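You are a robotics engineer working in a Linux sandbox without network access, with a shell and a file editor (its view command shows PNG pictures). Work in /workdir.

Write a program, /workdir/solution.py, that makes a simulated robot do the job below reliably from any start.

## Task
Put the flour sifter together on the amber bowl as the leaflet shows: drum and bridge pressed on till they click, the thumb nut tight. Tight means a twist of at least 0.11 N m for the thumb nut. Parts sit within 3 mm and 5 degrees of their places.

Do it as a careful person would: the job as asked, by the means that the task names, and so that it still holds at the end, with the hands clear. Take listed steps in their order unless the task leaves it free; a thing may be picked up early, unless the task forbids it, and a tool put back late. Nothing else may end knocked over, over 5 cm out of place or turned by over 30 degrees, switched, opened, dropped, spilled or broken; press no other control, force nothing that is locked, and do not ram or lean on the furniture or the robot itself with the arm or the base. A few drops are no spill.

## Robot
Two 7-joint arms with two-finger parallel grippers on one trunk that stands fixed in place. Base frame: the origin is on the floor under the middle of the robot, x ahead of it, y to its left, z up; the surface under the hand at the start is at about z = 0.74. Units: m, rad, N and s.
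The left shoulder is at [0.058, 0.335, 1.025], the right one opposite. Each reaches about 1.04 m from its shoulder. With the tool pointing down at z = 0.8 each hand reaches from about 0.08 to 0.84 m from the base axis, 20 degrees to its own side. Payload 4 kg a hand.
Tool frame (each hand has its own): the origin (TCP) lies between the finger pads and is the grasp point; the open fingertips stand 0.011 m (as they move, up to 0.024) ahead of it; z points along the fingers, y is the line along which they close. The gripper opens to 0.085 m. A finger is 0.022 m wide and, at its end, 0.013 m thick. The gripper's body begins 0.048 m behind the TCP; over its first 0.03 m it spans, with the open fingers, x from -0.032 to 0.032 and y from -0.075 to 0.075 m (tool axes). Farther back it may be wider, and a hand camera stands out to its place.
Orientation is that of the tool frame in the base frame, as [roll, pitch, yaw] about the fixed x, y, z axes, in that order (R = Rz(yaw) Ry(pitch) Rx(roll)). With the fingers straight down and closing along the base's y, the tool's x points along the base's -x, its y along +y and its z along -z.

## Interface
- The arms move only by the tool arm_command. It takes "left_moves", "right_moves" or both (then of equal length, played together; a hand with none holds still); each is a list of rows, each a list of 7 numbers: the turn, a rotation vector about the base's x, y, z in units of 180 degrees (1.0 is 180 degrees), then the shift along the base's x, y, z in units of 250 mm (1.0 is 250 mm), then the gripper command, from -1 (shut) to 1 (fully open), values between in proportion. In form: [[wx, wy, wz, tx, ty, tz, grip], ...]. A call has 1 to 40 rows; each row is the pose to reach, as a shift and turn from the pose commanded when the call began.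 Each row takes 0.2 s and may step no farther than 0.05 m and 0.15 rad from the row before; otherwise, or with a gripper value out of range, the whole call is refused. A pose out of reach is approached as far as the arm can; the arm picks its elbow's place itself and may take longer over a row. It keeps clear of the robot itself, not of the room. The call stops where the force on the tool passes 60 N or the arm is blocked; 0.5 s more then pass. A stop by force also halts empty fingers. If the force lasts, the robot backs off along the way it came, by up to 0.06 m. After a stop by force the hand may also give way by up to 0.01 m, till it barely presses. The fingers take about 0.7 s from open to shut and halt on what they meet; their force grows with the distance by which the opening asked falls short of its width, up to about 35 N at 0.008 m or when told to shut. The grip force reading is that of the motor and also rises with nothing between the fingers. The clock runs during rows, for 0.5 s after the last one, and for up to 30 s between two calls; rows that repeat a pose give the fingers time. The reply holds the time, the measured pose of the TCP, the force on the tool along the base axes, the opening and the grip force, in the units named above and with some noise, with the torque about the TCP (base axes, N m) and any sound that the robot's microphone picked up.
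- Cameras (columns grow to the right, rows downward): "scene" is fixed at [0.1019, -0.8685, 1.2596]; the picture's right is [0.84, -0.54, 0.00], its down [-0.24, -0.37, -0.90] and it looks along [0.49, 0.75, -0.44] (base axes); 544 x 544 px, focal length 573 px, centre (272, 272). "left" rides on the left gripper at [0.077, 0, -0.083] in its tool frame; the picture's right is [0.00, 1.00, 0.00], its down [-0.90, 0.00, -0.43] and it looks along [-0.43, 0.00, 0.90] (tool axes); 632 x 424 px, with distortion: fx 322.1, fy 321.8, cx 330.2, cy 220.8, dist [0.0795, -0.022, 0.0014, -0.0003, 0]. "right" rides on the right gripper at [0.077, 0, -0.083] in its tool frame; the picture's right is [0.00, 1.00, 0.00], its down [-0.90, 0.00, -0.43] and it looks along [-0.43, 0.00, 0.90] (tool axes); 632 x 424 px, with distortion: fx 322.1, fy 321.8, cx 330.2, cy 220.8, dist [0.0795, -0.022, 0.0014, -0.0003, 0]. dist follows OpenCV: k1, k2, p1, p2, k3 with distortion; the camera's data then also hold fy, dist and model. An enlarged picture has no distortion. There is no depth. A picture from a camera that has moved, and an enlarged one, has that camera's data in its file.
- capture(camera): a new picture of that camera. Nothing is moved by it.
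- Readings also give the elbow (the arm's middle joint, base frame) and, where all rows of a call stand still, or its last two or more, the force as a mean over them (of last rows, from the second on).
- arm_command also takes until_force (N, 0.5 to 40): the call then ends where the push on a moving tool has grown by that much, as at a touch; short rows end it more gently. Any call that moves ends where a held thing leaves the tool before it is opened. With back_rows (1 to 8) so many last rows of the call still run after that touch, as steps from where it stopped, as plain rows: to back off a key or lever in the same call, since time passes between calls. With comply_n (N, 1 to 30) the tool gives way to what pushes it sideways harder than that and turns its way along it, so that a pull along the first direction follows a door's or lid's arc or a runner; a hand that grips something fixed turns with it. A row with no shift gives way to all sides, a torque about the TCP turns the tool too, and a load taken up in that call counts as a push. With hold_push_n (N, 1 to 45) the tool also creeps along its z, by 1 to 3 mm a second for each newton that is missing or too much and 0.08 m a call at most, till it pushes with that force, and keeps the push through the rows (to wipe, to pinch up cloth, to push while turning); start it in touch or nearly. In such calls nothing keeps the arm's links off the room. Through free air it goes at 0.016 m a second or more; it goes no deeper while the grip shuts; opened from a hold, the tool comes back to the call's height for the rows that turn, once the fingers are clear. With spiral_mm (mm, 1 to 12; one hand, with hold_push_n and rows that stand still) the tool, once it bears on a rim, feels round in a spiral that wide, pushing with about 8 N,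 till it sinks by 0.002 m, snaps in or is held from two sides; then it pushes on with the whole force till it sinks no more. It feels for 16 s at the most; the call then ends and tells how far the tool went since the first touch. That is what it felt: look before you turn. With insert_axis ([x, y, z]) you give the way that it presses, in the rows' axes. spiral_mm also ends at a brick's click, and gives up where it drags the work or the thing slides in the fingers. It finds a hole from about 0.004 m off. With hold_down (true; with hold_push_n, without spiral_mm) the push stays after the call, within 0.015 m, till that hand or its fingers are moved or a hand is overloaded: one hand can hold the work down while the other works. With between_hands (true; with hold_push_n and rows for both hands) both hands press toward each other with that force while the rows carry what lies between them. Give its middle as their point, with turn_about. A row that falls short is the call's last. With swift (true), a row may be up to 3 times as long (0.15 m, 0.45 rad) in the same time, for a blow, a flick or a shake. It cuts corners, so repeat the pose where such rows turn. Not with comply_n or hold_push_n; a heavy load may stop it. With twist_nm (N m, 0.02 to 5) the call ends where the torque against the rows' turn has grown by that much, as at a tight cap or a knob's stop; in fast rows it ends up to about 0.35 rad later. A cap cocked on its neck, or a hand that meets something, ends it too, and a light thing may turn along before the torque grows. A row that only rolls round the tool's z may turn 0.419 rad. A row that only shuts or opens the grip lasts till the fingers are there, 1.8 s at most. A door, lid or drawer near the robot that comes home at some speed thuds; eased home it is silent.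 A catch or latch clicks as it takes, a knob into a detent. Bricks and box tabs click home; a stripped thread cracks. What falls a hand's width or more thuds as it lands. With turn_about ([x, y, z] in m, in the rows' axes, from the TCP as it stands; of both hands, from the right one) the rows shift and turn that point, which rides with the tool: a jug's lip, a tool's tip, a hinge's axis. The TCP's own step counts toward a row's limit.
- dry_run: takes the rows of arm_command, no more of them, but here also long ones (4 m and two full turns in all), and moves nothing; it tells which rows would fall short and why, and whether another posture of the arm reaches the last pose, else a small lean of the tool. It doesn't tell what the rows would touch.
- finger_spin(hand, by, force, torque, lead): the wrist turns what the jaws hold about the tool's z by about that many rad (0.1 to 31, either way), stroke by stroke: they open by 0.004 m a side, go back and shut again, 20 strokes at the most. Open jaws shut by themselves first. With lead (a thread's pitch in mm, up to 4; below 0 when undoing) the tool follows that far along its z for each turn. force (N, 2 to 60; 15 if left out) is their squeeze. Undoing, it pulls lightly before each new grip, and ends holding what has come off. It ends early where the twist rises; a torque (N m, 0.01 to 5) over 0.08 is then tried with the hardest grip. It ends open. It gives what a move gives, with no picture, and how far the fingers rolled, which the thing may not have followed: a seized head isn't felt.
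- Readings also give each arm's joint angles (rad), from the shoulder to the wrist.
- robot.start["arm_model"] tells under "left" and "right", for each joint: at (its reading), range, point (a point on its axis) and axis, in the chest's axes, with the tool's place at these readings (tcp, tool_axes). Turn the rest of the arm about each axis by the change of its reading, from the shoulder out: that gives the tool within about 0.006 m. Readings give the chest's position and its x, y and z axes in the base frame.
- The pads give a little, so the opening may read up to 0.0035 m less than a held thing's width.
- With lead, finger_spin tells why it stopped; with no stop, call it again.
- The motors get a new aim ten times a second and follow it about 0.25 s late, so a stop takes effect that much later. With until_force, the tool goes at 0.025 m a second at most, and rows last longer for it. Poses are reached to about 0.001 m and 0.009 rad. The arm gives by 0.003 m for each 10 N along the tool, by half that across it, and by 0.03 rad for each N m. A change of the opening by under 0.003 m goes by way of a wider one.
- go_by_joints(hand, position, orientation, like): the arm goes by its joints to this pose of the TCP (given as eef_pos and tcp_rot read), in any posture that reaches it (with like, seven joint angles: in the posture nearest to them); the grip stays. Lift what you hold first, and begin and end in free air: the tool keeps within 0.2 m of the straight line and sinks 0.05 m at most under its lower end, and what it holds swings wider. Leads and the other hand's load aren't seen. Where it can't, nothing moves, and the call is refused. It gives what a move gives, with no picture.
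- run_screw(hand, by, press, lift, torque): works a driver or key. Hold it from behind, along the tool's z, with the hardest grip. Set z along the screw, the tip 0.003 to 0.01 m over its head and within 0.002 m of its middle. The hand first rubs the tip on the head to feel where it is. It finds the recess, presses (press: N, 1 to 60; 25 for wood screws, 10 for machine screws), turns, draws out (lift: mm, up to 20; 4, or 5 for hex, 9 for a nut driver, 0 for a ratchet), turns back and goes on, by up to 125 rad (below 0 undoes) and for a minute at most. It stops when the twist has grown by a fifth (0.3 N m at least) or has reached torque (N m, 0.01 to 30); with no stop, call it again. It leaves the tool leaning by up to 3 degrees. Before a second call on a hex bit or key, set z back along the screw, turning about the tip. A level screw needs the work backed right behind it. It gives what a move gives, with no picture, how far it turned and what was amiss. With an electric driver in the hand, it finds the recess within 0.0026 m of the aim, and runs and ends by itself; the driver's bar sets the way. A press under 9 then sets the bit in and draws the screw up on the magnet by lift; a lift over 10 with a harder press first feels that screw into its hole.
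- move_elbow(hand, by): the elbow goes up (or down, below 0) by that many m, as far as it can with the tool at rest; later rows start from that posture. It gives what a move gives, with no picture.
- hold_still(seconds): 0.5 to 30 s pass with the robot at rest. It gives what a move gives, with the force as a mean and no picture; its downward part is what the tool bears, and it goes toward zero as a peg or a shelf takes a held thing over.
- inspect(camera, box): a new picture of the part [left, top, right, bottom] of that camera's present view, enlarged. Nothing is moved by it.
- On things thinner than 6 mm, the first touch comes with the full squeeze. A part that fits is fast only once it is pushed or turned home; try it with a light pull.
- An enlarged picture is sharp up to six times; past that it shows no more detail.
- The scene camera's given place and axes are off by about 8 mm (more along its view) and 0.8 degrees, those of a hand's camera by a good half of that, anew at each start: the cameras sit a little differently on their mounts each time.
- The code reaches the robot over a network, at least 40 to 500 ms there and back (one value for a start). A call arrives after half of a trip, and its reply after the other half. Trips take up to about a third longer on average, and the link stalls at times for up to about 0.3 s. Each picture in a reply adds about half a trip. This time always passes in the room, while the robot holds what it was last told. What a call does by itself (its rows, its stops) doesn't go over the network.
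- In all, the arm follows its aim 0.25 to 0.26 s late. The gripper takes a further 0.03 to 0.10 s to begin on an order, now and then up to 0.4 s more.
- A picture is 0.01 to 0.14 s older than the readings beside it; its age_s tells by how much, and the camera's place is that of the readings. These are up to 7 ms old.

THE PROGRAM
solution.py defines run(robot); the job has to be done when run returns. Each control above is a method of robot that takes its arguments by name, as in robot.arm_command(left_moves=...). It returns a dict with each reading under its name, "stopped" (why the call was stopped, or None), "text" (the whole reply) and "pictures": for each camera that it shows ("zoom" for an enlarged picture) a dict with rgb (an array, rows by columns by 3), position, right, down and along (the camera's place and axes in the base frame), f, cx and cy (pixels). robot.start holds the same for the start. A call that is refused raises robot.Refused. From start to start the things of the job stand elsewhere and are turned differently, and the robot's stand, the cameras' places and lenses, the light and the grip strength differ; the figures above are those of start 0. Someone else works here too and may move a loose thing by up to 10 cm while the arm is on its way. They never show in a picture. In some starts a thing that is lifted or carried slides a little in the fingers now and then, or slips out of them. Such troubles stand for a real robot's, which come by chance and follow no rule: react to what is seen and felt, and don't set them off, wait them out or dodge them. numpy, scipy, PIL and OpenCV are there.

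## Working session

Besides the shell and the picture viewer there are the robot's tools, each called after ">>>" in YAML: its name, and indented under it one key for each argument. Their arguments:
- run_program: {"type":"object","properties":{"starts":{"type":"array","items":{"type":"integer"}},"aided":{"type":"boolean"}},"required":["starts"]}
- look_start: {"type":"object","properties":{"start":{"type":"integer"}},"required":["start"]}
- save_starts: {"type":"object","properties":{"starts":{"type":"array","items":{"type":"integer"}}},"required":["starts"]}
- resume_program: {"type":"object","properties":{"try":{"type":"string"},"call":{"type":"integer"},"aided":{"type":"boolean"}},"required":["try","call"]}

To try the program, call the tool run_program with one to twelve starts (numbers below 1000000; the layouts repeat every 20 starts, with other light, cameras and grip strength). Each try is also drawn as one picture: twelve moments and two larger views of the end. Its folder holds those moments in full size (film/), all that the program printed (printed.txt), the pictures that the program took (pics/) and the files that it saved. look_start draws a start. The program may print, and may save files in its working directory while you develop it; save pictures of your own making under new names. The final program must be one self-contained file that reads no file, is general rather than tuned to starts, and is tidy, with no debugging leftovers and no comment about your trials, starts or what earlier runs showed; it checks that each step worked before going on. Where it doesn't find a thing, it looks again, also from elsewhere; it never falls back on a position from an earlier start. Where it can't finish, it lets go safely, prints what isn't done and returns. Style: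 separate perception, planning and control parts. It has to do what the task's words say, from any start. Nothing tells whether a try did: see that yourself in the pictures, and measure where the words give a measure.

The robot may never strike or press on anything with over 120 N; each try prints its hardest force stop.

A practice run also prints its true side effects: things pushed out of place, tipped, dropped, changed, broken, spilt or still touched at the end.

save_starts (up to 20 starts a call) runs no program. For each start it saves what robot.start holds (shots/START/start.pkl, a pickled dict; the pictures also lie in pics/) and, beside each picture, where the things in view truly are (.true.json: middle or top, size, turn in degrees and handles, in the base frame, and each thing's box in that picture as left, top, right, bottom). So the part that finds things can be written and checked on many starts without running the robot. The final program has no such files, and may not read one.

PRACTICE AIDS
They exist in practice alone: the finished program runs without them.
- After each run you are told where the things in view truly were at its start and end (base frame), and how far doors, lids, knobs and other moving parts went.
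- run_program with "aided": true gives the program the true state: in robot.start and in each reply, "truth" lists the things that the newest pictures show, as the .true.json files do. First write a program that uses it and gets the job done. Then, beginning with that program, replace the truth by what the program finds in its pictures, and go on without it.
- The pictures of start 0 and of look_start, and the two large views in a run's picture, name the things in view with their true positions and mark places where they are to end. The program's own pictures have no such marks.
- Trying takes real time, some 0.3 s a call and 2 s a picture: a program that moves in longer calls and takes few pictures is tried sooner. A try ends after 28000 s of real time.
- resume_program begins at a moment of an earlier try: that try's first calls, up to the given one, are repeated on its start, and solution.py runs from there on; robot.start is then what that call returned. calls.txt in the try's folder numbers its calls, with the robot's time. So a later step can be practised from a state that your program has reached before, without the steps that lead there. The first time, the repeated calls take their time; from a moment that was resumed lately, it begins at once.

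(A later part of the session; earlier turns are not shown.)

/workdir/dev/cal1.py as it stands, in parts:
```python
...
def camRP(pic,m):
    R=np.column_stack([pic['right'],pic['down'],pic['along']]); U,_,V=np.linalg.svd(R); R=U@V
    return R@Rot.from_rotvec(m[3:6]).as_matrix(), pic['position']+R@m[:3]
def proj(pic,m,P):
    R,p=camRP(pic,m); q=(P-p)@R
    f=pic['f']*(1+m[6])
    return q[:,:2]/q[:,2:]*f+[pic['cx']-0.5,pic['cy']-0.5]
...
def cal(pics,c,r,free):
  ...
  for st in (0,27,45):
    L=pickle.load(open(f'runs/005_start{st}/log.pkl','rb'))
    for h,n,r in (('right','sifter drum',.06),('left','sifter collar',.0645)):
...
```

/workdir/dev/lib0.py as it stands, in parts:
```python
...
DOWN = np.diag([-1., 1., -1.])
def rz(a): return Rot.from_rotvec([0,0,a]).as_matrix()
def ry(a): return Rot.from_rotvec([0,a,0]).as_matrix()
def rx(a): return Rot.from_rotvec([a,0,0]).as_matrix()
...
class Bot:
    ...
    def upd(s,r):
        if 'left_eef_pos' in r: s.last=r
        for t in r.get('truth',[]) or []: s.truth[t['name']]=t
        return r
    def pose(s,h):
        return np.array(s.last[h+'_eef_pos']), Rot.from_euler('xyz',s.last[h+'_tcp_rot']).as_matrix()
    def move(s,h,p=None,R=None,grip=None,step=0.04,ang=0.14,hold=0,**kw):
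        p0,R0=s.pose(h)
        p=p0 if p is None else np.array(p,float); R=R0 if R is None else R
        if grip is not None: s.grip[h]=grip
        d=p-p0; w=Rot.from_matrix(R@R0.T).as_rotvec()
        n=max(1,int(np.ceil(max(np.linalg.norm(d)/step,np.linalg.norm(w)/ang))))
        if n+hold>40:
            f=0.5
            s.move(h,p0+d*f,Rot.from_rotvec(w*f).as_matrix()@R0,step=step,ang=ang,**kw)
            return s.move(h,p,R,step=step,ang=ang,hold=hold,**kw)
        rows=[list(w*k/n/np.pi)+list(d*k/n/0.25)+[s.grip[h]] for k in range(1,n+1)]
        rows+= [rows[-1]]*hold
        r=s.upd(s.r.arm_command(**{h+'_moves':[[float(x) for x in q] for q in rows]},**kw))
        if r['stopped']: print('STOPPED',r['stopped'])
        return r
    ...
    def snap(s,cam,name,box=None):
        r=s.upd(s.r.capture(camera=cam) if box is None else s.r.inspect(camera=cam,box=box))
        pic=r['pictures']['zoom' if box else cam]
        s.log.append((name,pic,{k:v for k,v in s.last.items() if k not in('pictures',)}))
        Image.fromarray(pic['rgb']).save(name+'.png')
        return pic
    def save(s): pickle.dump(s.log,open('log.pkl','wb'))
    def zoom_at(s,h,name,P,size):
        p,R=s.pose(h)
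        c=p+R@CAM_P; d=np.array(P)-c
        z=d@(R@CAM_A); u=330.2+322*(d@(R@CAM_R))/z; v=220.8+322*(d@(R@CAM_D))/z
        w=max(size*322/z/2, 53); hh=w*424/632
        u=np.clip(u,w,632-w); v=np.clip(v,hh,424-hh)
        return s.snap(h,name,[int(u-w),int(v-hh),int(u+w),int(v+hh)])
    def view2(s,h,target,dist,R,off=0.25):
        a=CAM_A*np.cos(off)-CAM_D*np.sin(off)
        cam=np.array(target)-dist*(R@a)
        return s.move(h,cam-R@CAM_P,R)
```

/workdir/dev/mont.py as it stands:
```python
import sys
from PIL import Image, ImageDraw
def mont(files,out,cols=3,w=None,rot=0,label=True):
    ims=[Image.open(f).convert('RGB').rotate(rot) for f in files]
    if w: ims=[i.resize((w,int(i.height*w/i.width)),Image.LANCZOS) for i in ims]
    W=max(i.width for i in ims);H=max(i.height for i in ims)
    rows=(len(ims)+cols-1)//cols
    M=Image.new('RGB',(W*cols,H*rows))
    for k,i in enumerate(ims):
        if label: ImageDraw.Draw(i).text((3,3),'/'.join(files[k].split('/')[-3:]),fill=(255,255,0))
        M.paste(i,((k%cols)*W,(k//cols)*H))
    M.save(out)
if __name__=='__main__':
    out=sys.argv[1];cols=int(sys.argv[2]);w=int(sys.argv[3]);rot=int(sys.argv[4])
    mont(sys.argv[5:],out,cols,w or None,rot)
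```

```bash
cd /workdir; cat > dev/e4.py <<'EOF'
def run(robot):
    b=Bot(robot); T=dict(b.truth); out=open('out.txt','w')
    def P(*a): print(*a,file=out,flush=True)
    b.move('left',[0.35,0.5,1.08],DOWN)
    for k in range(4):
        r=b.upd(robot.capture(camera='left')); P(list(r.keys()) if k==0 else '', r['pictures']['left']['position'],r['pictures']['left']['along'])
        r=b.upd(robot.hold_still(seconds=0.5)); P(r['time_s'],r['left_eef_pos'],r['left_tcp_rot'],r['left_ft_force'])
    jobs=[('left','sifter collar',0,(0,0.0625),0.015,0.03),('left','mesh disc',0,(0,0),0.005,0.04),('left','sifter bridge',43,(0,0),0.004,0.055),
          ('right','sifter drum',0,(0,0.058),0.042,0.03),('right','sifter paddle',0,(0,0),0.055,0.04),('right','sifter crank',-2,(0.012,0),0.0015,0.045),('right','thumb nut',0,(0,0),0.0015,0.05)]
    for h,n,yaw,off,tip,op in jobs:
        o='right' if h=='left' else 'left'; sg=1 if h=='left' else -1
        b.move(o,[0.35,-0.45*sg,1.08],DOWN)
        t=T[n]; c=np.array(t['centre']); c[2]=t['foot_top_z'][0]; nm=n.split()[-1]
        if nm=='drum':
            a=np.radians(t['yaw']+90); c[:2]-=0.019*np.array([np.cos(a),np.sin(a)])
        if nm=='bridge': c[2]=0.744
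        R=rz(np.radians(yaw))@DOWN
        g=c+[off[0],off[1],tip+0.024]
        b.move(h,[g[0],g[1],0.93],R,grip=op/0.0425-1)
        b.move(h,g+[0,0,0.04],R,hold=2)
        b.snap(h,nm+'_pre')
        b.move(h,g,R,step=0.01,hold=2)
        r=b.move(h,grip=-1,hold=5); P(nm,r[h+'_gripper_width'],r[h+'_grip_force'],r[h+'_ft_force'],r[h+'_eef_pos'],g)
        b.move(h,g+[0,0,0.15],R,step=0.02)
        r=b.upd(robot.hold_still(seconds=1.5));P(nm,r[h+'_gripper_width'],r[h+'_grip_force'],r[h+'_ft_force'],r[h+'_torque'])
        b.snap(h,nm+'_held')
        Rs=rx(-sg*1.0)@DOWN
        b.move(h,[0.45,0.08*sg,1.05],Rs)
        p,Rm=b.pose(h); cc=p+Rm@R.T@(c+[0,0,0.005]-g)
        b.view2(o,cc,0.26,rx(sg*1.0)@rz(sg*np.pi/2*0.5)@DOWN if 0 else rx(sg*1.15)@DOWN,0.1)
        b.zoom_at(o,nm+'_under',cc,0.22 if nm in('collar','drum','disc') else 0.15 if nm in ('bridge',) else 0.07)
        b.move(o,[0.35,-0.45*sg,1.08],DOWN)
        b.move(h,g+[0,0,0.15],R)
        b.snap(h,nm+'_held2')
        b.move(h,g+[0,0,0.02],R)
        r=b.move(h,g-[0,0,0.003],R,step=0.004,until_force=3); P(r['text'] if nm=='collar' else r['stopped'])
        b.move(h,grip=op/0.0425-1,hold=3)
        b.move(h,g+[0,0,0.18],R)
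    b.save()
EOF
sed -i "s/if r\['stopped'\]: print('STOPPED',r\['stopped'\])/if r['stopped'] and not kw: print('STOPPED',r['stopped'])/" dev/lib0.py; cat dev/lib0.py dev/e4.py > solution.py
```

```text
(no output)
```

>>> run_program:
  starts: [0]
  aided: true

```text
start 0: the program ran to its end; ended at 238 s after 142 calls; force stops 0; side effects: none; picture: runs/006_start0/film.png
truly, at the start (base frame, m): amber bowl middle [0.548, -0.07, 0.77], turned -65.0 degrees; sifter collar middle [0.407, 0.228, 0.757], turned -95.0 degrees; mesh disc middle [0.572, 0.183, 0.754], turned -91.0 degrees; sifter paddle middle [0.588, -0.373, 0.79], turned 3.0 degrees; sifter crank middle [0.617, -0.516, 0.762], turned 178.0 degrees; sifter drum middle [0.441, -0.406, 0.775], turned -170.0 degrees; sifter bridge middle [0.543, 0.385, 0.755], turned 43.0 degrees; thumb nut middle [0.474, -0.235, 0.747], turned 153.0 degrees; mesh tray middle [0.494, 0.224, 0.746], turned -91.0 degrees; drum tray middle [0.51, -0.395, 0.746], turned -90.0 degrees; sifter leaflet middle [0.792, -0.09, 0.873], turned -90.0 degrees
truly, at the end (base frame, m): amber bowl middle [0.548, -0.07, 0.77], turned -65.0 degrees; sifter collar middle [0.406, 0.228, 0.757], turned -95.0 degrees; mesh disc middle [0.571, 0.186, 0.754], turned -91.0 degrees; sifter paddle middle [0.598, -0.374, 0.79], turned -1.0 degrees; sifter crank middle [0.469, -0.613, 0.75], turned 29.0 degrees; sifter drum middle [0.449, -0.391, 0.775], turned -174.0 degrees; sifter bridge middle [0.544, 0.384, 0.755], turned 45.0 degrees; thumb nut middle [0.475, -0.236, 0.747], turned 160.0 degrees; drum tray middle [0.517, -0.4, 0.746], turned -94.0 degrees; sifter leaflet middle [0.793, -0.09, 0.873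], turned -90.0 degrees; mesh tray middle [0.493, 0.225, 0.746], turned -90.0 degrees
```

```bash
cd /workdir; d=$(ls -d runs/*_start0 | tail -1); cat $d/out.txt;  python3 dev/mont.py pics/m.png 4 500 0 $d/{collar,disc,bridge,drum,paddle,crank,nut}_{held,under}.png $d/{nut,paddle}_pre.png
```

```text
['stopped', 'text', 'taken', 'truth', 'pictures'] [0.2737 0.5    1.1632] [ 0.4305 -0.0023 -0.9025]
4.2 [0.351, 0.4997, 1.08] [3.141, 0.0, 3.142] [-0.5, 0.1, 0.7]
 [0.2737 0.5    1.1631] [ 0.4307 -0.0026 -0.9025]
5.5 [0.351, 0.4997, 1.08] [3.141, 0.0, 3.142] [1.5, -0.6, 0.7]
 [0.2737 0.5    1.1631] [ 0.4307 -0.0025 -0.9024]
6.8 [0.351, 0.4997, 1.08] [3.141, 0.0, 3.142] [0.1, -0.4, 0.1]
 [0.2737 0.5    1.1631] [ 0.4307 -0.0026 -0.9024]
8.0 [0.351, 0.4997, 1.08] [3.141, 0.0, 3.142] [0.4, 1.1, -0.1]
collar 0.0045 31.2 [-0.1, 0.8, 0.0] [0.4062, 0.2904, 0.783] [0.407  0.2905 0.783 ]
collar 0.0045 31.5 [0.5, 0.1, 0.0] [0.06, 0.04, -0.04]
time_s: 37.5
left_eef_pos: [0.407, 0.2894, 0.7829]
left_tcp_rot: [3.14, 0.002, -3.138]
left_ft_force: [0.5, 0.0, -0.1]
left_torque: [0.05, 0.0, -0.03]
left_gripper_width: 0.0045
left_grip_force: 32.1
left_joint angles: [-0.564, 0.859, -1.025, 2.149, 1.1, 0.817, 1.95]
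left_elbow: [0.323, 0.5053, 1.3049]
right_eef_pos: [0.3496, -0.4502, 1.0811]
right_tcp_rot: [3.136, 0.002, -3.14]
right_ft_force: [-0.4, -0.2, -0.3]
right_torque: [0.03, 0.03, -0.02]
right_gripper_width: 0.0855
right_grip_force: 0.1
right_joint angles: [-1.518, 0.625, -1.868, 1.712, 0.592, 1.621, 2.77]
right_elbow: [0.0565, -0.5709, 1.3705]
left joints allow a turn about the tool's z of: [1.222, -6.283]
chest position: [-0.0, -0.0001, 1.0249]
chest axes: [[1.0, 0.0, 0.0], [0.0, 1.0, 0.0], [0.0, 0.0, 1.0]]
stopped in row 6 (left hand): the force on the tool changed by as much as was asked; the commanded pose now lies on the row's line, as far along as the tool got
disc 0.0123 35.3 [0.3, 0.3, -0.6] [0.5719, 0.1841, 0.7735] [0.572 0.183 0.773]
disc 0.0123 34.6 [0.1, -0.2, -0.7] [0.0, 0.04, -0.01]
stopped in row 6 (left hand): the force on the tool changed by as much as was asked; the commanded pose now lies on the row's line, as far along as the tool got
bridge 0.0283 34.6 [0.5, -1.7, 6.9] [0.5441, 0.3836, 0.7755] [0.543 0.385 0.772]
bridge 0.0283 34.2 [0.0, 0.9, 0.1] [0.01, 0.01, -0.01]
stopped in row 6 (left hand): the force on the tool changed by as much as was asked; the commanded pose now lies on the row's line, as far along as the tool got
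drum 0.0045 31.0 [0.0, 0.3, -0.1] [0.4377, -0.3291, 0.8093] [ 0.4377 -0.3293  0.81  ]
drum 0.0045 31.4 [-1.4, -0.7, -0.2] [0.02, 0.01, 0.01]
stopped in row 6 (right hand): the force on the tool changed by as much as was asked; the commanded pose now lies on the row's line, as far along as the tool got
paddle 0.0099 34.7 [-0.7, 0.3, -0.2] [0.5876, -0.3726, 0.8235] [ 0.588 -0.373  0.823]
paddle 0.0099 34.7 [-0.3, -0.1, 0.2] [-0.01, 0.03, -0.02]
stopped in row 6 (right hand): the force on the tool changed by as much as was asked; the commanded pose now lies on the row's line, as far along as the tool got
crank 0.0227 34.6 [-1.4, -1.4, 2.0] [0.6279, -0.517, 0.77] [ 0.629  -0.516   0.7695]
crank 0.0001 28.3 [0.0, -0.8, 0.2] [-0.02, -0.02, 0.03]
stopped in row 6 (right hand): the force on the tool changed by as much as was asked; the commanded pose now lies on the row's line, as far along as the tool got
nut 0.0257 35.2 [-2.3, -5.0, 20.7] [0.4751, -0.2383, 0.7739] [ 0.474  -0.235   0.7655]
nut 0.0257 34.6 [0.7, -0.7, -0.3] [0.0, 0.01, 0.02]
stopped in row 4 (right hand): the force on the tool changed by as much as was asked; the commanded pose now lies on the row's line, as far along as the tool got
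```

View /workdir/pics/m.png

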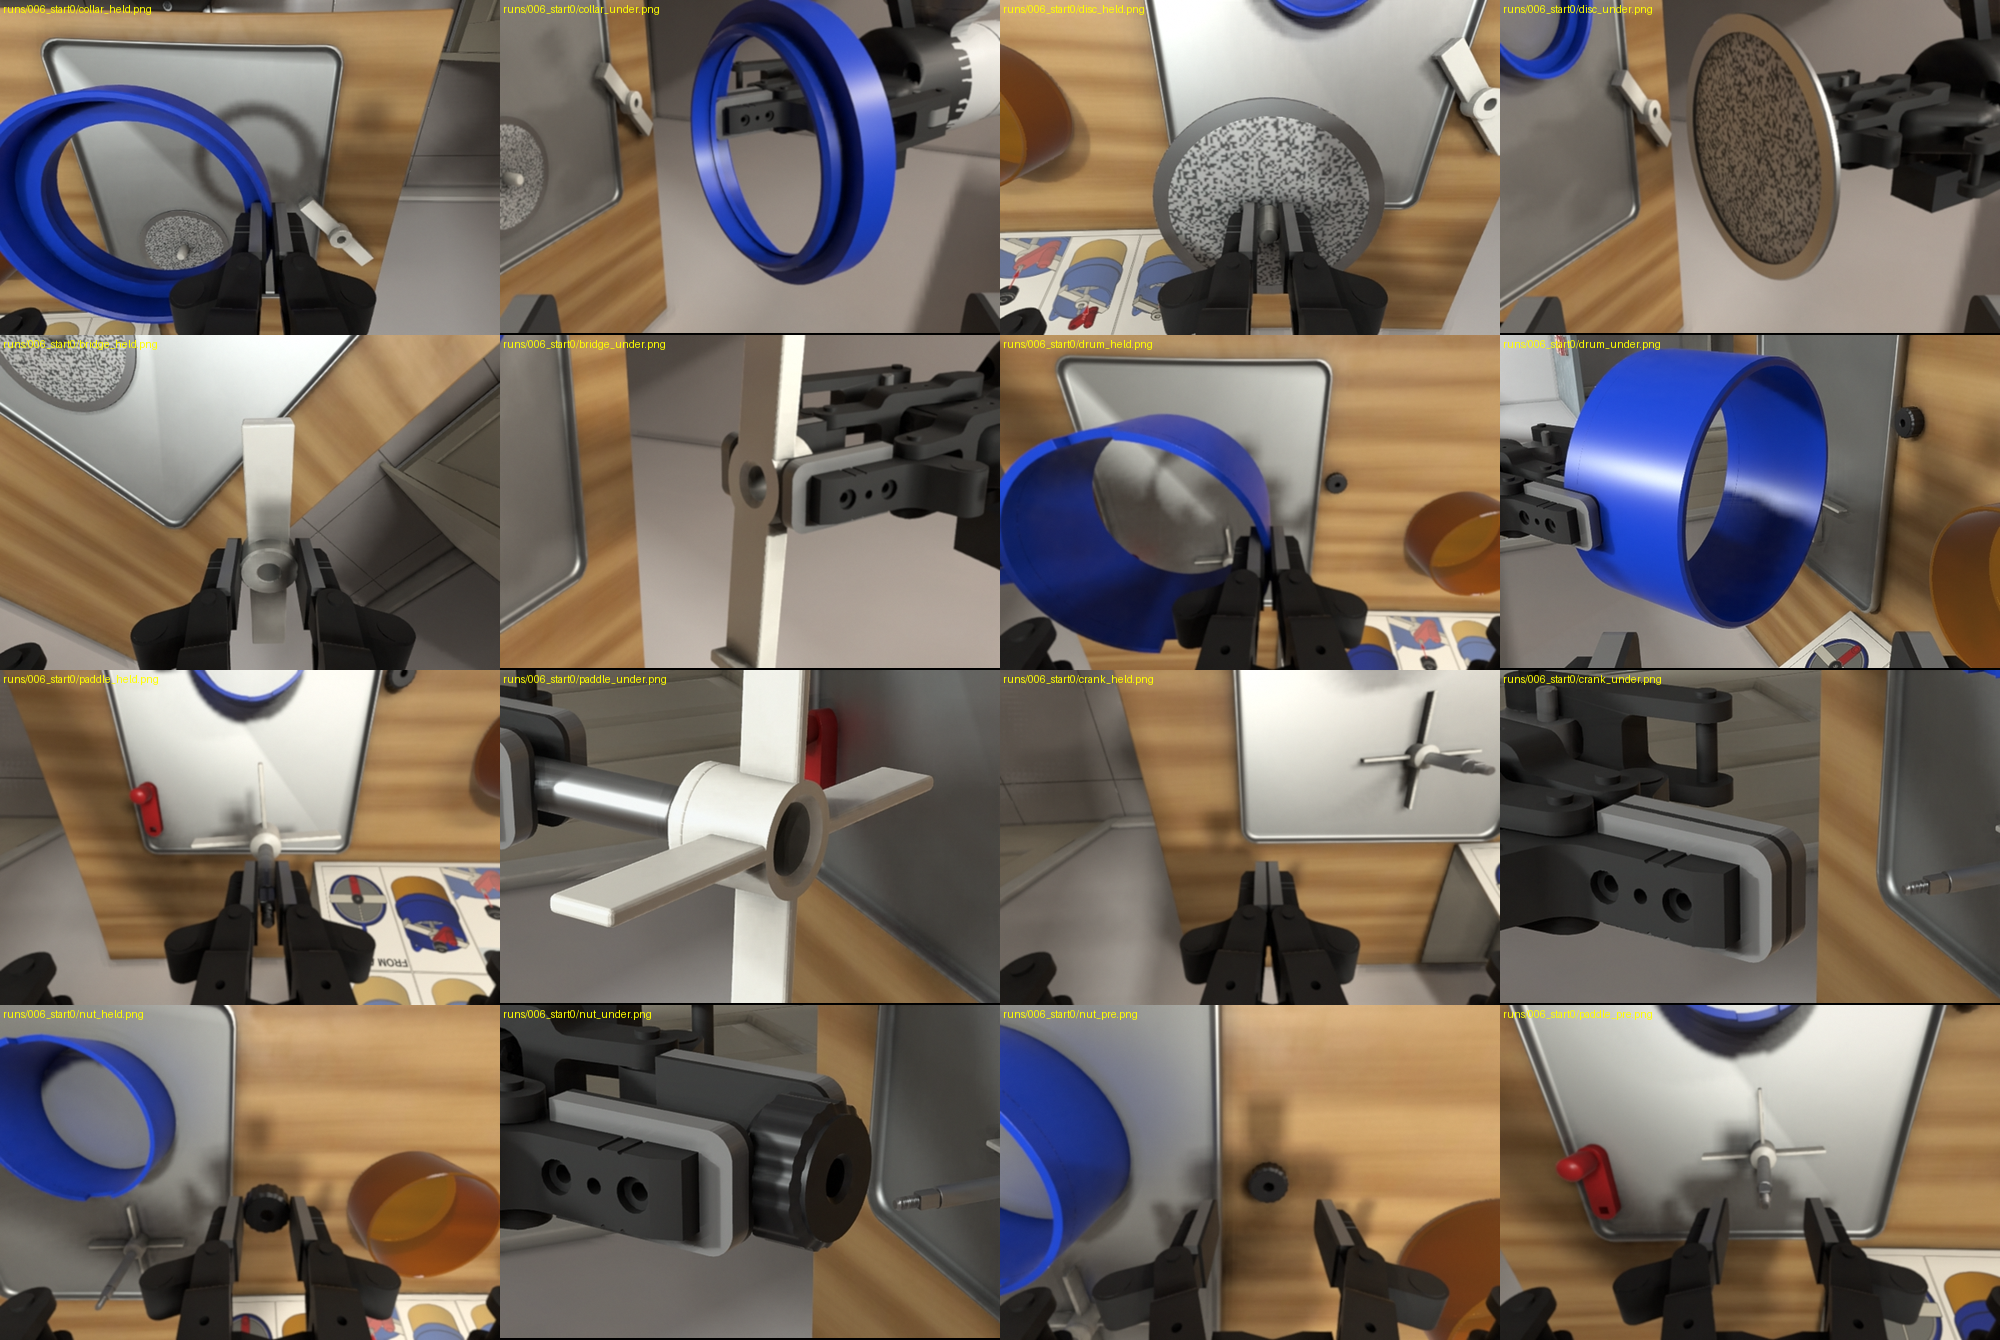

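```bash
cd /workdir; cat > dev/e5.py <<'EOF'
def run(robot):
    b=Bot(robot); T=dict(b.truth)
    b.move('left',[0.35,0.55,1.08],DOWN)
    for h,names in (('right',['sifter drum','amber bowl','thumb nut','sifter paddle','sifter crank']),('left',['sifter collar','mesh disc','sifter bridge'])):
        sg=-1
        for n in names:
            t=T[n]; c=np.array(t['centre']); nm=n.split()[-1]
            if nm=='drum':
                a=np.radians(t['yaw']+90); c[:2]-=0.019*np.array([np.cos(a),np.sin(a)]); c[2]+=0.015
            sz={'nut':0.06,'crank':0.115,'paddle':0.19,'bridge':0.21}.get(nm,0.225)
            V=[(0,.35,0,.24),(0,-.3,0,.25),(0,.3,.5,.25),(0,.3,-.5,.25),(90,-.1,0,.25),(90,-.5,0,.27) if nm!='drum' else (170,.2,0,.24)]
            if nm in('drum','collar'): V+=[(170,0,0,.25),(120,.3,0,.22)]
            for k,(yaw,pitch,roll,dist) in enumerate(V):
                R=rz(sg*np.radians(yaw))@ry(pitch)@rx(roll)@DOWN
                b.view2(h,c,dist,R,0.1); b.move(h,hold=1)
                b.zoom_at(h,f'{nm}{k}',c,sz)
                if nm=='paddle' and k in(1,4,5): b.zoom_at(h,f'{nm}{k}t',c+[0,0,.035],0.06);b.zoom_at(h,f'{nm}{k}h',c-[0,0,.035],0.06)
                if nm in('bridge','disc') and k in(0,1,4,5): b.zoom_at(h,f'{nm}{k}h',c,0.06)
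            p,R=b.pose(h); b.move(h,[p[0],p[1],max(p[2],0.98)],DOWN)
        if h=='right': b.move('right',[0.35,-0.45,1.08],DOWN)
    for k,yaw in enumerate((0,-90)):
        for op in (1,-0.2):
            b.move('left',[0.45,0.2,1.0],rz(np.radians(yaw))@DOWN,grip=op,hold=4)
            b.view2('right',[0.45,0.2,1.08],0.42,rx(1.57)@DOWN,0.1)
            b.snap('right',f'hand{k}{op>0}',[160,70,500,298])
    b.save()
EOF
cat dev/lib0.py dev/e5.py > solution.py
```

```text
(no output)
```

>>> run_program:
  starts: [9]
  aided: true

```text
start 9: the program ran to its end; ended at 246 s after 192 calls; force stops 0; side effects: none; picture: runs/007_start9/film.png
truly, at the start (base frame, m): amber bowl middle [0.454, 0.103, 0.77], turned 140.0 degrees; sifter collar middle [0.296, 0.351, 0.757], turned 45.0 degrees; mesh disc middle [0.479, 0.45, 0.754], turned 11.0 degrees; sifter paddle middle [0.464, -0.18, 0.79], turned 89.0 degrees; sifter crank middle [0.483, -0.28, 0.762], turned 3.0 degrees; sifter drum middle [0.301, -0.242, 0.775], turned 17.0 degrees; sifter bridge middle [0.327, 0.508, 0.755], turned 11.0 degrees; thumb nut middle [0.307, 0.053, 0.747], turned 57.0 degrees; mesh tray middle [0.408, 0.433, 0.746], turned -90.0 degrees; drum tray middle [0.399, -0.204, 0.746], turned -87.0 degrees; sifter leaflet middle [0.693, 0.134, 0.873], turned -89.0 degrees
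truly, at the end (base frame, m): amber bowl middle [0.454, 0.103, 0.77], turned 140.0 degrees; sifter collar middle [0.296, 0.351, 0.757], turned 45.0 degrees; mesh disc middle [0.479, 0.45, 0.754], turned 11.0 degrees; sifter paddle middle [0.464, -0.18, 0.79], turned 89.0 degrees; sifter crank middle [0.483, -0.28, 0.762], turned 3.0 degrees; sifter drum middle [0.301, -0.242, 0.775], turned 17.0 degrees; sifter bridge middle [0.327, 0.508, 0.755], turned 11.0 degrees; sifter leaflet middle [0.693, 0.134, 0.873], turned -89.0 degrees; drum tray middle [0.399, -0.204, 0.746], turned -87.0 degrees; mesh tray middle [0.408, 0.433, 0.746], turned -90.0 degrees
```

```bash
cd /workdir; d=$(ls -d runs/*_start9 | tail -1); echo $d; cat > /tmp/h.py <<'EOF'
import sys; sys.path.insert(0,'dev')
from cal1 import *
L=pickle.load(open(sys.argv[1]+'/log.pkl','rb')); D={l[0]:l for l in L}
T={}
for l in L:
    for t in l[2].get('truth',[]): T.setdefault(t['name'],t)
M={}
for h,n,r in (('right','sifter drum',.06),('left','sifter collar',.0645)):
    pics=[l[1] for l in L if l[0].startswith(n.split()[1])]
    t=T[n];c=np.array(t['centre']); c[2]=t['foot_top_z'][1]
    if n=='sifter drum':
        a=np.radians(t['yaw']+90); c[:2]-=0.019*np.array([np.cos(a),np.sin(a)])
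    x,rs=cal(pics,c,r,[0,1,2,3,4,5,7,8,9,10]); M[h]=x[:7]
    print(h,x[:7]*1e3,(x[7:10]-c)*1e3,round(x[9]*1e3,2),round(x[10]*1e3,2),np.array(rs).round(2))
pickle.dump((D,T,M),open('dev/geo9.pkl','wb'))
ims=[]
for k in ('hand0True','hand1True','hand1False'):
    pic=D[k][1]; p=np.array(D[k][2]['left_eef_pos'])
    a=np.arange(-130,130,.5)/1e3; z=np.arange(260,-40,-.5)/1e3
    A,Z=np.meshgrid(a,z); P=p+np.stack([A,0*A,Z],-1).reshape(-1,3)
    uv=proj(pic,M['right'],P).reshape(*A.shape,2).astype(np.float32)
    im=cv2.remap(pic['rgb'],uv[...,0],uv[...,1],cv2.INTER_LINEAR); im=(255*(im/255.)**0.6).astype(np.uint8)
    for x in range(-120,130,20): cv2.line(im,((x+130)*2,0),((x+130)*2,600),(255,255,0) if x==0 else (0,160,0),1); cv2.putText(im,str(x),((x+130)*2,595),0,.35,(255,0,0))
    for x in range(-20,260,20): cv2.line(im,(0,(260-x)*2),(520,(260-x)*2),(255,255,0) if x==0 else (0,160,0),1); cv2.putText(im,str(x),(0,(260-x)*2),0,.35,(255,0,0))
    ims.append(im)
cv2.imwrite('pics/m.png',np.hstack(ims)[...,::-1])
EOF
python3 /tmp/h.py $d
```

```text
runs/007_start9
right [-0.224  0.274 -5.238 -0.314  6.506  3.038  0.   ] [-0.572 -1.189  0.694] 806.69 59.95 [0.14 0.24 0.14 0.13 0.46 0.21 0.18 0.2 ]
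left [-0.02   1.295 -4.474 13.349 -1.406  5.443  0.   ] [-0.125 -0.479 -0.133] 770.87 65.19 [0.14 0.22 0.13 0.79 0.2  0.13 0.17 0.15]
```

View /workdir/pics/m.png

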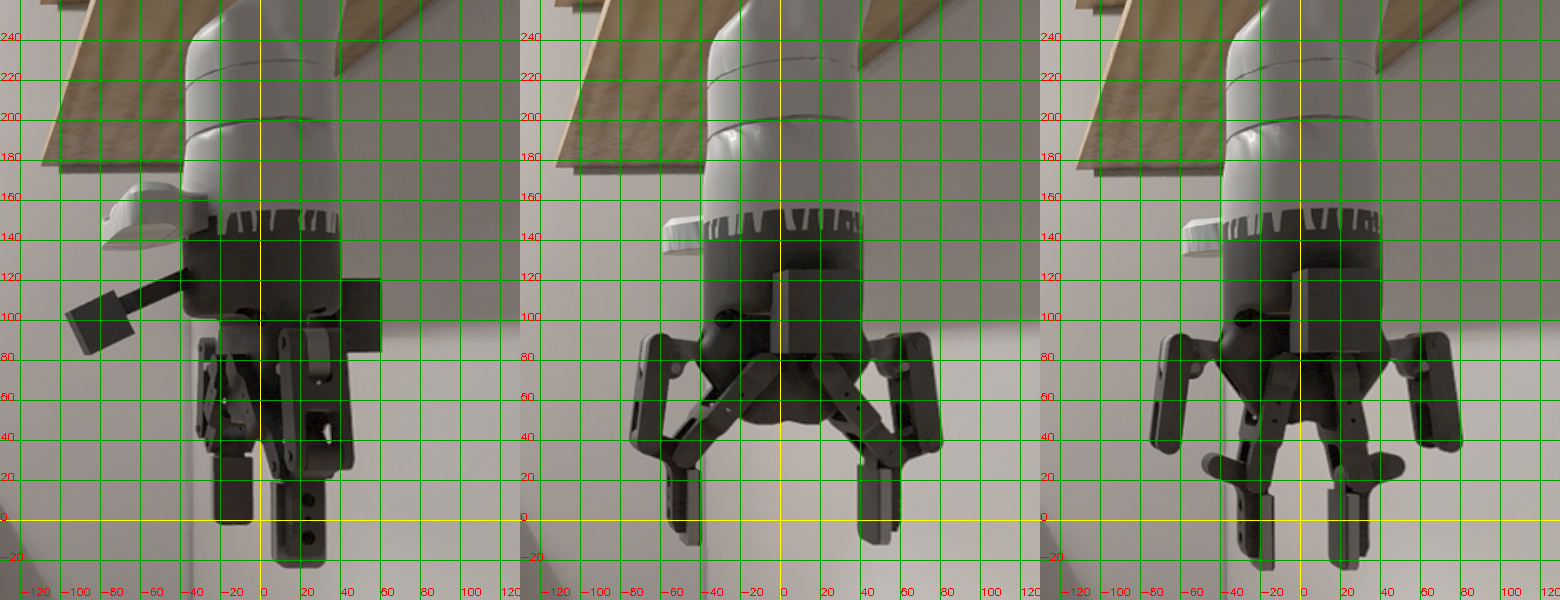

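```bash
cd /workdir; cat > /tmp/h.py <<'EOF'
import sys; sys.path.insert(0,'dev')
from cal1 import *
D,T,M=pickle.load(open('dev/geo9.pkl','rb'))
for h,names in (('right',('drum','bowl','nut','paddle','crank')),('left',('collar','disc','bridge'))):
    A=[]
    for k,l in D.items():
        if k.startswith(names):
            Rt=Rot.from_euler('xyz',l[2][h+'_tcp_rot']).as_matrix(); p=l[1]
            R=np.column_stack([p['right'],p['down'],p['along']])
            a=np.radians(25.5); N=np.column_stack([[0,1,0],[-np.cos(a),0,-np.sin(a)],[-np.sin(a),0,np.cos(a)]])
            A.append(np.r_[Rt.T@(p['position']-l[2][h+'_eef_pos']),Rot.from_matrix(Rt.T@R@N.T).as_rotvec()])
            if k.startswith(('paddle1','paddle4')): print(k,A[-1]*1e3,p['age_s'],p['f'],p['cx'],p['cy'],p['rgb'].shape)
    print(h,len(A),np.mean(A,0)*1e3,np.std(A,0)*1e3)
import glob
A=[]
for i in range(20):
    s=pickle.load(open(f'shots/{i}/start.pkl','rb'))
    for h in ['left','right']:
        p=s['pictures'][h];Rt=Rot.from_euler('xyz',s[h+'_tcp_rot']).as_matrix(); R=np.column_stack([p['right'],p['down'],p['along']])
        A.append(np.r_[Rt.T@(p['position']-s[h+'_eef_pos']),Rot.from_matrix(Rt.T@R@N.T).as_rotvec()])
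A=np.array(A)
for B in (A[::2],A[1::2]): print(B.mean(0)*1e3,B.std(0)*1e3)
EOF
python3 /tmp/h.py
```

```text
paddle1 [ 76.915  -0.219 -83.357   2.282  -0.044  -0.829] 0.049 832.3 317.6 299.5 (421, 632, 3)
paddle1t [ 76.915  -0.219 -83.357   2.283   0.097  -0.829] 0.037 1911.1 322.9 235.9 (421, 632, 3)
paddle1h [ 76.915  -0.219 -83.357   2.283   0.03   -0.829] 0.039 1922.1 322.9 563.3 (421, 632, 3)
paddle4 [ 76.409  -0.347 -83.599   0.28   -0.76   -0.506] 0.033 831.9 320.1 294.3 (421, 632, 3)
paddle4t [ 76.419  -0.346 -83.5     0.33   -0.76   -0.435] 0.044 1911.1 328.7 271.8 (421, 632, 3)
paddle4h [ 76.409  -0.347 -83.599   0.309  -0.76   -0.39 ] 0.052 1917.7 322.9 509.1 (421, 632, 3)
right 38 [ 76.848  -0.184 -83.563   0.89   -0.501   0.121] [0.327 0.247 0.207 1.453 1.016 0.717]
left 28 [ 76.657  -0.037 -83.185   1.383  -0.765   0.456] [0.225 0.342 0.135 1.528 0.908 0.708]
[ 76.876   0.035 -83.152   0.005  -0.02   -0.231] [0.352 0.329 0.133 1.101 0.986 1.256]
[ 76.853  -0.001 -83.489   0.069   0.055  -0.038] [0.305 0.222 0.282 0.886 1.034 1.362]
```

```bash
cd /workdir; cat > dev/prof.py <<'EOF'
import sys; sys.path.insert(0,'dev')
from cal1 import *
from scipy.optimize import minimize
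D,T,M=pickle.load(open('dev/geo9.pkl','rb'))
def grads(pic):
    im=cv2.GaussianBlur(pic['rgb'].astype(np.float32),(0,0),0.9); b=cv2.blur(im.mean(2),(9,9))[...,None]+20
    return cv2.Sobel(im,-1,1,0,ksize=1)/2/b,cv2.Sobel(im,-1,0,1,ksize=1)/2/b
def resp(pic,G,m,P,Tn):
    sh=P.shape[:-1]; P=P.reshape(-1,3); Tn=np.broadcast_to(Tn,sh+(3,)).reshape(-1,3)
    uv=proj(pic,m,P); t=proj(pic,m,P+1e-4*Tn)-uv; t/=np.linalg.norm(t,axis=1)[:,None]
    uv=uv.reshape(-1,sh[-1],2).astype(np.float32); t=t.reshape(-1,sh[-1],2)
    gx,gy=[cv2.remap(g,uv[...,0],uv[...,1],cv2.INTER_LINEAR) for g in G]
    gn=np.linalg.norm(gx*t[...,1:]-gy*t[...,:1],axis=-1); gt=np.linalg.norm(gx*t[...,:1]+gy*t[...,1:],axis=-1)
    return np.sqrt(np.maximum(gn-gt,0)).reshape(sh)
def topview(names,h,c,z,half,res,yaw=0):
    out=[]
    for k in names:
        pic=D[k][1]; a=np.arange(-half[0],half[0],res); b=np.arange(half[1],-half[1],-res); A,B=np.meshgrid(a,b)
        P=np.stack([A,B,0*A+z],-1).reshape(-1,3)@Rot.from_rotvec([0,0,yaw]).as_matrix().T+c
        uv=proj(pic,M[h],P).reshape(*A.shape,2).astype(np.float32)
        out.append(cv2.remap(pic['rgb'],uv[...,0],uv[...,1],cv2.INTER_CUBIC))
    return out
def axisfit(names,h,c,r,z):
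    a=np.linspace(0,2*np.pi,120,endpoint=False); e=np.c_[np.cos(a),np.sin(a),0*a]; tn=np.c_[-e[:,1],e[:,0],0*a]
    Gs=[(D[k][1],grads(D[k][1])) for k in names]
    g=np.arange(-2,2.01,.1)/1e3; X=np.stack(np.meshgrid(g,g,[0]),-1).reshape(-1,1,3); best=None
    for dr in np.arange(-1,1.01,.25)/1e3:
      for dz in np.arange(-1.5,1.51,.5)/1e3:
        s=sum(resp(p,G,M[h],c+X+[0,0,z+dz]+(r+dr)*e,tn).mean(1) for p,G in Gs); i=s.argmax()
        if best is None or s[i]>best[0]: best=(s[i],c+X[i,0],r+dr,z+dz)
    return best
def side(names,h,c,half,zr,res,yaw=None):
    out=[]
    for k in names:
        pic=D[k][1]; R,p=camRP(pic,M[h]); d=c-p; d[2]=0; d/=np.linalg.norm(d); e=np.array([d[1],-d[0],0]) if yaw is None else np.array([np.cos(yaw),np.sin(yaw),0])
        a=np.arange(half[0],half[1],res); z=np.arange(zr[1],zr[0],-res); A,Z=np.meshgrid(a,z)
        P=c+A.reshape(-1,1)*e+Z.reshape(-1,1)*[0,0,1]
        uv=proj(pic,M[h],P).reshape(*A.shape,2).astype(np.float32)
        out.append(cv2.remap(pic['rgb'],uv[...,0],uv[...,1],cv2.INTER_CUBIC))
    return out
def hough(names,h,c,rr,zr,res):
    a=np.linspace(0,2*np.pi,60,endpoint=False); e=np.c_[np.cos(a),np.sin(a),0*a]; tn=np.c_[-e[:,1],e[:,0],0*a]
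    r=np.arange(rr[0],rr[1],res); z=np.arange(zr[1],zr[0],-res); S=np.zeros((len(z),len(r)))
    for k in names:
        p=D[k][1];G=grads(p)
        for i,zz in enumerate(z): S[i]+=resp(p,G,M[h],c+[0,0,zz]+r[:,None,None]*e,tn).mean(1)
    from scipy.ndimage import maximum_filter
    pk=np.argwhere((S==maximum_filter(S,5))&(S>np.percentile(S,80)))
    pk=sorted(pk,key=lambda q:-S[tuple(q)])[:12]
    return [(round(r[j]*1e3,2),round(z[i]*1e3,2),round(S[i,j]/len(names),3)) for i,j in pk]
def base(n):
    t=T[n]; c=np.array(t['centre']); c[2]=t['foot_top_z'][0]
    if 'drum' in n:
        a=np.radians(t['yaw']+90); c[:2]-=0.019*np.array([np.cos(a),np.sin(a)])
    return c
if __name__=='__main__':
  C={}
  for n,h,r,z,rr,zr,res,sel in [('sifter collar','left',.0645,.027,(.048,.067),(-.002,.029),2e-4,None),('sifter drum','right',.06,.062,(.053,.063),(.052,.065),2e-4,None),('amber bowl','right',.06,.06,(.053,.063),(-.002,.064),2e-4,None),
    ('mesh disc','left',.0525,.002,(.048,.063),(-.002,.006),1e-4,'d'),('mesh disc','left',.0045,.021,(.002,.008),(0,.023),1e-4,'h'),('thumb nut','right',.011,.014,(.002,.015),(-.001,.016),1e-4,None),
    ('sifter bridge','left',.013,.022,(.004,.016),(.004,.024),1e-4,'h'),('sifter paddle','right',.01,.02,(.004,.012),(-.001,.03),1e-4,'h'),('sifter paddle','right',.002,.091,(.001,.007),(.06,.094),1e-4,'t')]:
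    nm=n.split()[1]; names=[k for k in D if k.startswith(nm) and (sel is None or (k[-1].isdigit() if sel=='d' else k[-1]==sel))]
    b=axisfit(names,h,base(n),r,z); C[nm+(sel or '')]=b[1]
    print(n,(b[1]-base(n))*1e3,b[2],b[3]); print('   ',[tuple(map(float,q)) for q in hough(names,h,b[1],rr,zr,res)])
  pickle.dump(C,open('dev/geo9c.pkl','wb'))
EOF
time python3 dev/prof.py
```

```text
sifter collar [-0.1 -0.4  0. ] 0.065 0.027
    [(50.4, 13.2, 0.537), (65.0, 27.2, 0.475), (61.0, 26.0, 0.452), (52.2, 0.2, 0.391), (61.4, 13.0, 0.341), (65.2, 10.8, 0.322), (62.6, 28.4, 0.316), (64.2, 22.0, 0.316), (65.0, 8.6, 0.309), (66.6, 21.8, 0.308), (49.0, 5.2, 0.293), (60.2, 18.0, 0.29)]
sifter drum [-0.6 -1.1  0. ] 0.06 0.0625
    [(56.6, 62.4, 0.49), (60.0, 62.6, 0.469), (58.2, 56.4, 0.253), (58.4, 55.6, 0.252)]
amber bowl [-0.4 -0.4  0. ] 0.06 0.0605
    [(60.0, 60.6, 0.417), (57.0, 60.8, 0.323), (58.6, 62.0, 0.273), (57.0, 6.8, 0.27), (56.6, 63.4, 0.23), (58.6, 0.6, 0.211), (59.4, 3.0, 0.193), (61.4, 51.4, 0.151), (60.0, 50.4, 0.147), (60.2, 49.8, 0.147), (60.4, 48.0, 0.144), (62.8, 39.6, 0.136)]
mesh disc [ 0.1 -1.1  0. ] 0.05275 0.003
    [(60.9, 2.0, 0.339), (60.2, 3.0, 0.322), (52.7, 3.1, 0.243), (51.0, 5.3, 0.164), (50.9, 5.7, 0.161), (52.2, 0.9, 0.161), (50.5, 5.8, 0.159)]
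mesh disc [-0.6 -0.5  0. ] 0.0052499999999999995 0.0205
    [(5.3, 20.4, 0.237), (4.8, 21.4, 0.229), (5.4, 4.1, 0.174), (5.3, 3.1, 0.153), (5.5, 23.0, 0.145), (6.8, 18.8, 0.142), (6.6, 19.4, 0.139), (6.9, 6.7, 0.136), (6.9, 7.1, 0.135), (6.8, 5.7, 0.131), (7.2, 18.0, 0.13), (7.0, 8.6, 0.127)]
thumb nut [-0.5 -0.9  0. ] 0.011 0.015
    [(3.4, 14.5, 0.476), (3.7, 15.0, 0.442), (11.0, 14.9, 0.376), (12.8, 12.9, 0.29), (11.8, -0.8, 0.225), (13.2, 2.3, 0.198), (13.1, 3.0, 0.197), (13.2, 3.5, 0.19), (4.0, -0.6, 0.178), (14.8, 5.6, 0.165), (14.5, 5.1, 0.165), (14.9, 8.0, 0.164)]
sifter bridge [ 0.  -0.7  0. ] 0.013999999999999999 0.0215
    [(5.6, 22.1, 0.433), (14.0, 21.5, 0.306), (13.4, 23.0, 0.235), (14.7, 20.6, 0.21), (6.3, 6.9, 0.185), (15.8, 18.7, 0.17), (5.5, 8.8, 0.165), (4.0, 18.9, 0.161), (14.5, 7.4, 0.148), (14.2, 14.5, 0.142), (6.3, 4.1, 0.141), (15.1, 24.0, 0.14)]
sifter paddle [ 0.  -0.2  0. ] 0.0105 0.021
    [(10.5, 20.9, 0.3), (4.9, 24.8, 0.228), (10.5, 1.0, 0.175), (10.8, 19.1, 0.171), (10.5, 2.2, 0.165), (10.7, 18.2, 0.161), (10.6, 3.5, 0.147), (9.9, -0.6, 0.137), (5.1, 27.9, 0.115), (10.6, 7.0, 0.113), (10.7, 15.4, 0.109), (10.6, 7.9, 0.109)]
sifter paddle [0.  0.1 0. ] 0.003 0.091
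    [(4.9, 71.9, 0.312), (5.0, 71.3, 0.281), (3.5, 82.2, 0.248), (2.4, 80.7, 0.225), (2.7, 81.1, 0.223), (3.5, 81.5, 0.221), (4.7, 72.8, 0.207), (3.0, 90.9, 0.207), (3.7, 70.2, 0.204), (3.7, 70.7, 0.201), (3.2, 69.7, 0.197), (1.9, 92.2, 0.19)]
real	6m45.612s
user	11m13.571s
sys	1m2.753s
```

```bash
cd /workdir; cat > /tmp/h.py <<'EOF'
import sys; sys.path.insert(0,'dev')
from prof import *
C=pickle.load(open('dev/geo9c.pkl','rb'))
def grid(im,x0,y1,res,step):
    im=(255*(im/255.)**0.8).astype(np.uint8).copy(); H,W=im.shape[:2]; o=im.copy()
    for x in np.arange(-200,200,step):
        u=int(round((x/1e3-x0)/res))
        if 0<=u<W: cv2.line(o,(u,0),(u,H),(0,255,0),1); cv2.putText(im,str(x),(u,H-4),0,.35,(255,255,0))
        v=int(round((y1-x/1e3)/res))
        if 0<=v<H: cv2.line(o,(0,v),(W,v),(0,255,0),1); cv2.putText(im,str(x),(0,v),0,.35,(255,255,0))
    return cv2.addWeighted(im,.75,o,.25,0)
ims=[]
ck=base('sifter crank'); yc=np.radians(3)
ims+=[grid(i,-.04,.015,1.25e-4,5) for i in topview(['crank0','crank1'],'right',ck,.0085,(.04,.015),1.25e-4,yc)]
ims+=[grid(i,-.04,.042,1.25e-4,5) for i in side(['crank5'],'right',ck,(-.04,.04),(-.005,.042),1.25e-4,yc)]
ims+=[grid(i,-.04,.042,1.25e-4,5) for i in side(['crank5'],'right',ck+[0,.01,0],(-.04,.04),(-.005,.042),1.25e-4,yc)]
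yb=np.radians(11); cb=C['bridgeh']
ims+=[grid(i,-.07,.016,2e-4,5) for i in topview(['bridge0','bridge4'],'left',cb,.0145,(.07,.016),2e-4,yb)]
ims+=[grid(i,-.07,.025,2e-4,5) for i in side(['bridge5'],'left',cb+.01*np.array([-np.sin(yb),np.cos(yb),0]),(-.07,.07),(-.003,.025),2e-4,yb)]
ims+=[grid(i,-.06,.03,2e-4,5) for i in side(['paddle5'],'right',C['paddleh'],(-.06,.06),(-.003,.03),2e-4,np.radians(-1))]
ims+=[grid(i,-.01,.095,1e-4,5) for i in side(['paddle5t'],'right',C['paddlet'],(-.01,.01),(.063,.095),1e-4)]
yd=np.radians(17)
ims+=[grid(i,.05,.066,2e-4,5) for i in side(['drum1'],'right',C['drum'],(.05,.105),(0,.066),2e-4,yd+np.pi/2)]
ims+=[grid(i,-.07,.105,4e-4,10) for i in topview(['drum0'],'right',C['drum'],.0625,(.07,.105),4e-4,yd)]
ims+=[grid(i,-.01,.025,1e-4,5) for i in side(['disc5h'],'left',C['disch'],(-.01,.01),(-.003,.025),1e-4)]
ims+=[grid(i,-.016,.02,1e-4,5) for i in side(['nut5'],'right',C['nut'],(-.016,.016),(-.008,.02),1e-4)]
W=np.zeros((1500,1500,3),np.uint8); x=y=h=0
for i in ims:
    if x+i.shape[1]>1500: x=0;y+=h;h=0
    W[y:y+i.shape[0],x:x+i.shape[1]]=i; x+=i.shape[1]+5; h=max(h,i.shape[0]+5)
cv2.imwrite('pics/m.png',W[...,::-1])
EOF
time python3 /tmp/h.py
```

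```text
real	0m2.153s
user	0m2.353s
sys	0m0.460s
```

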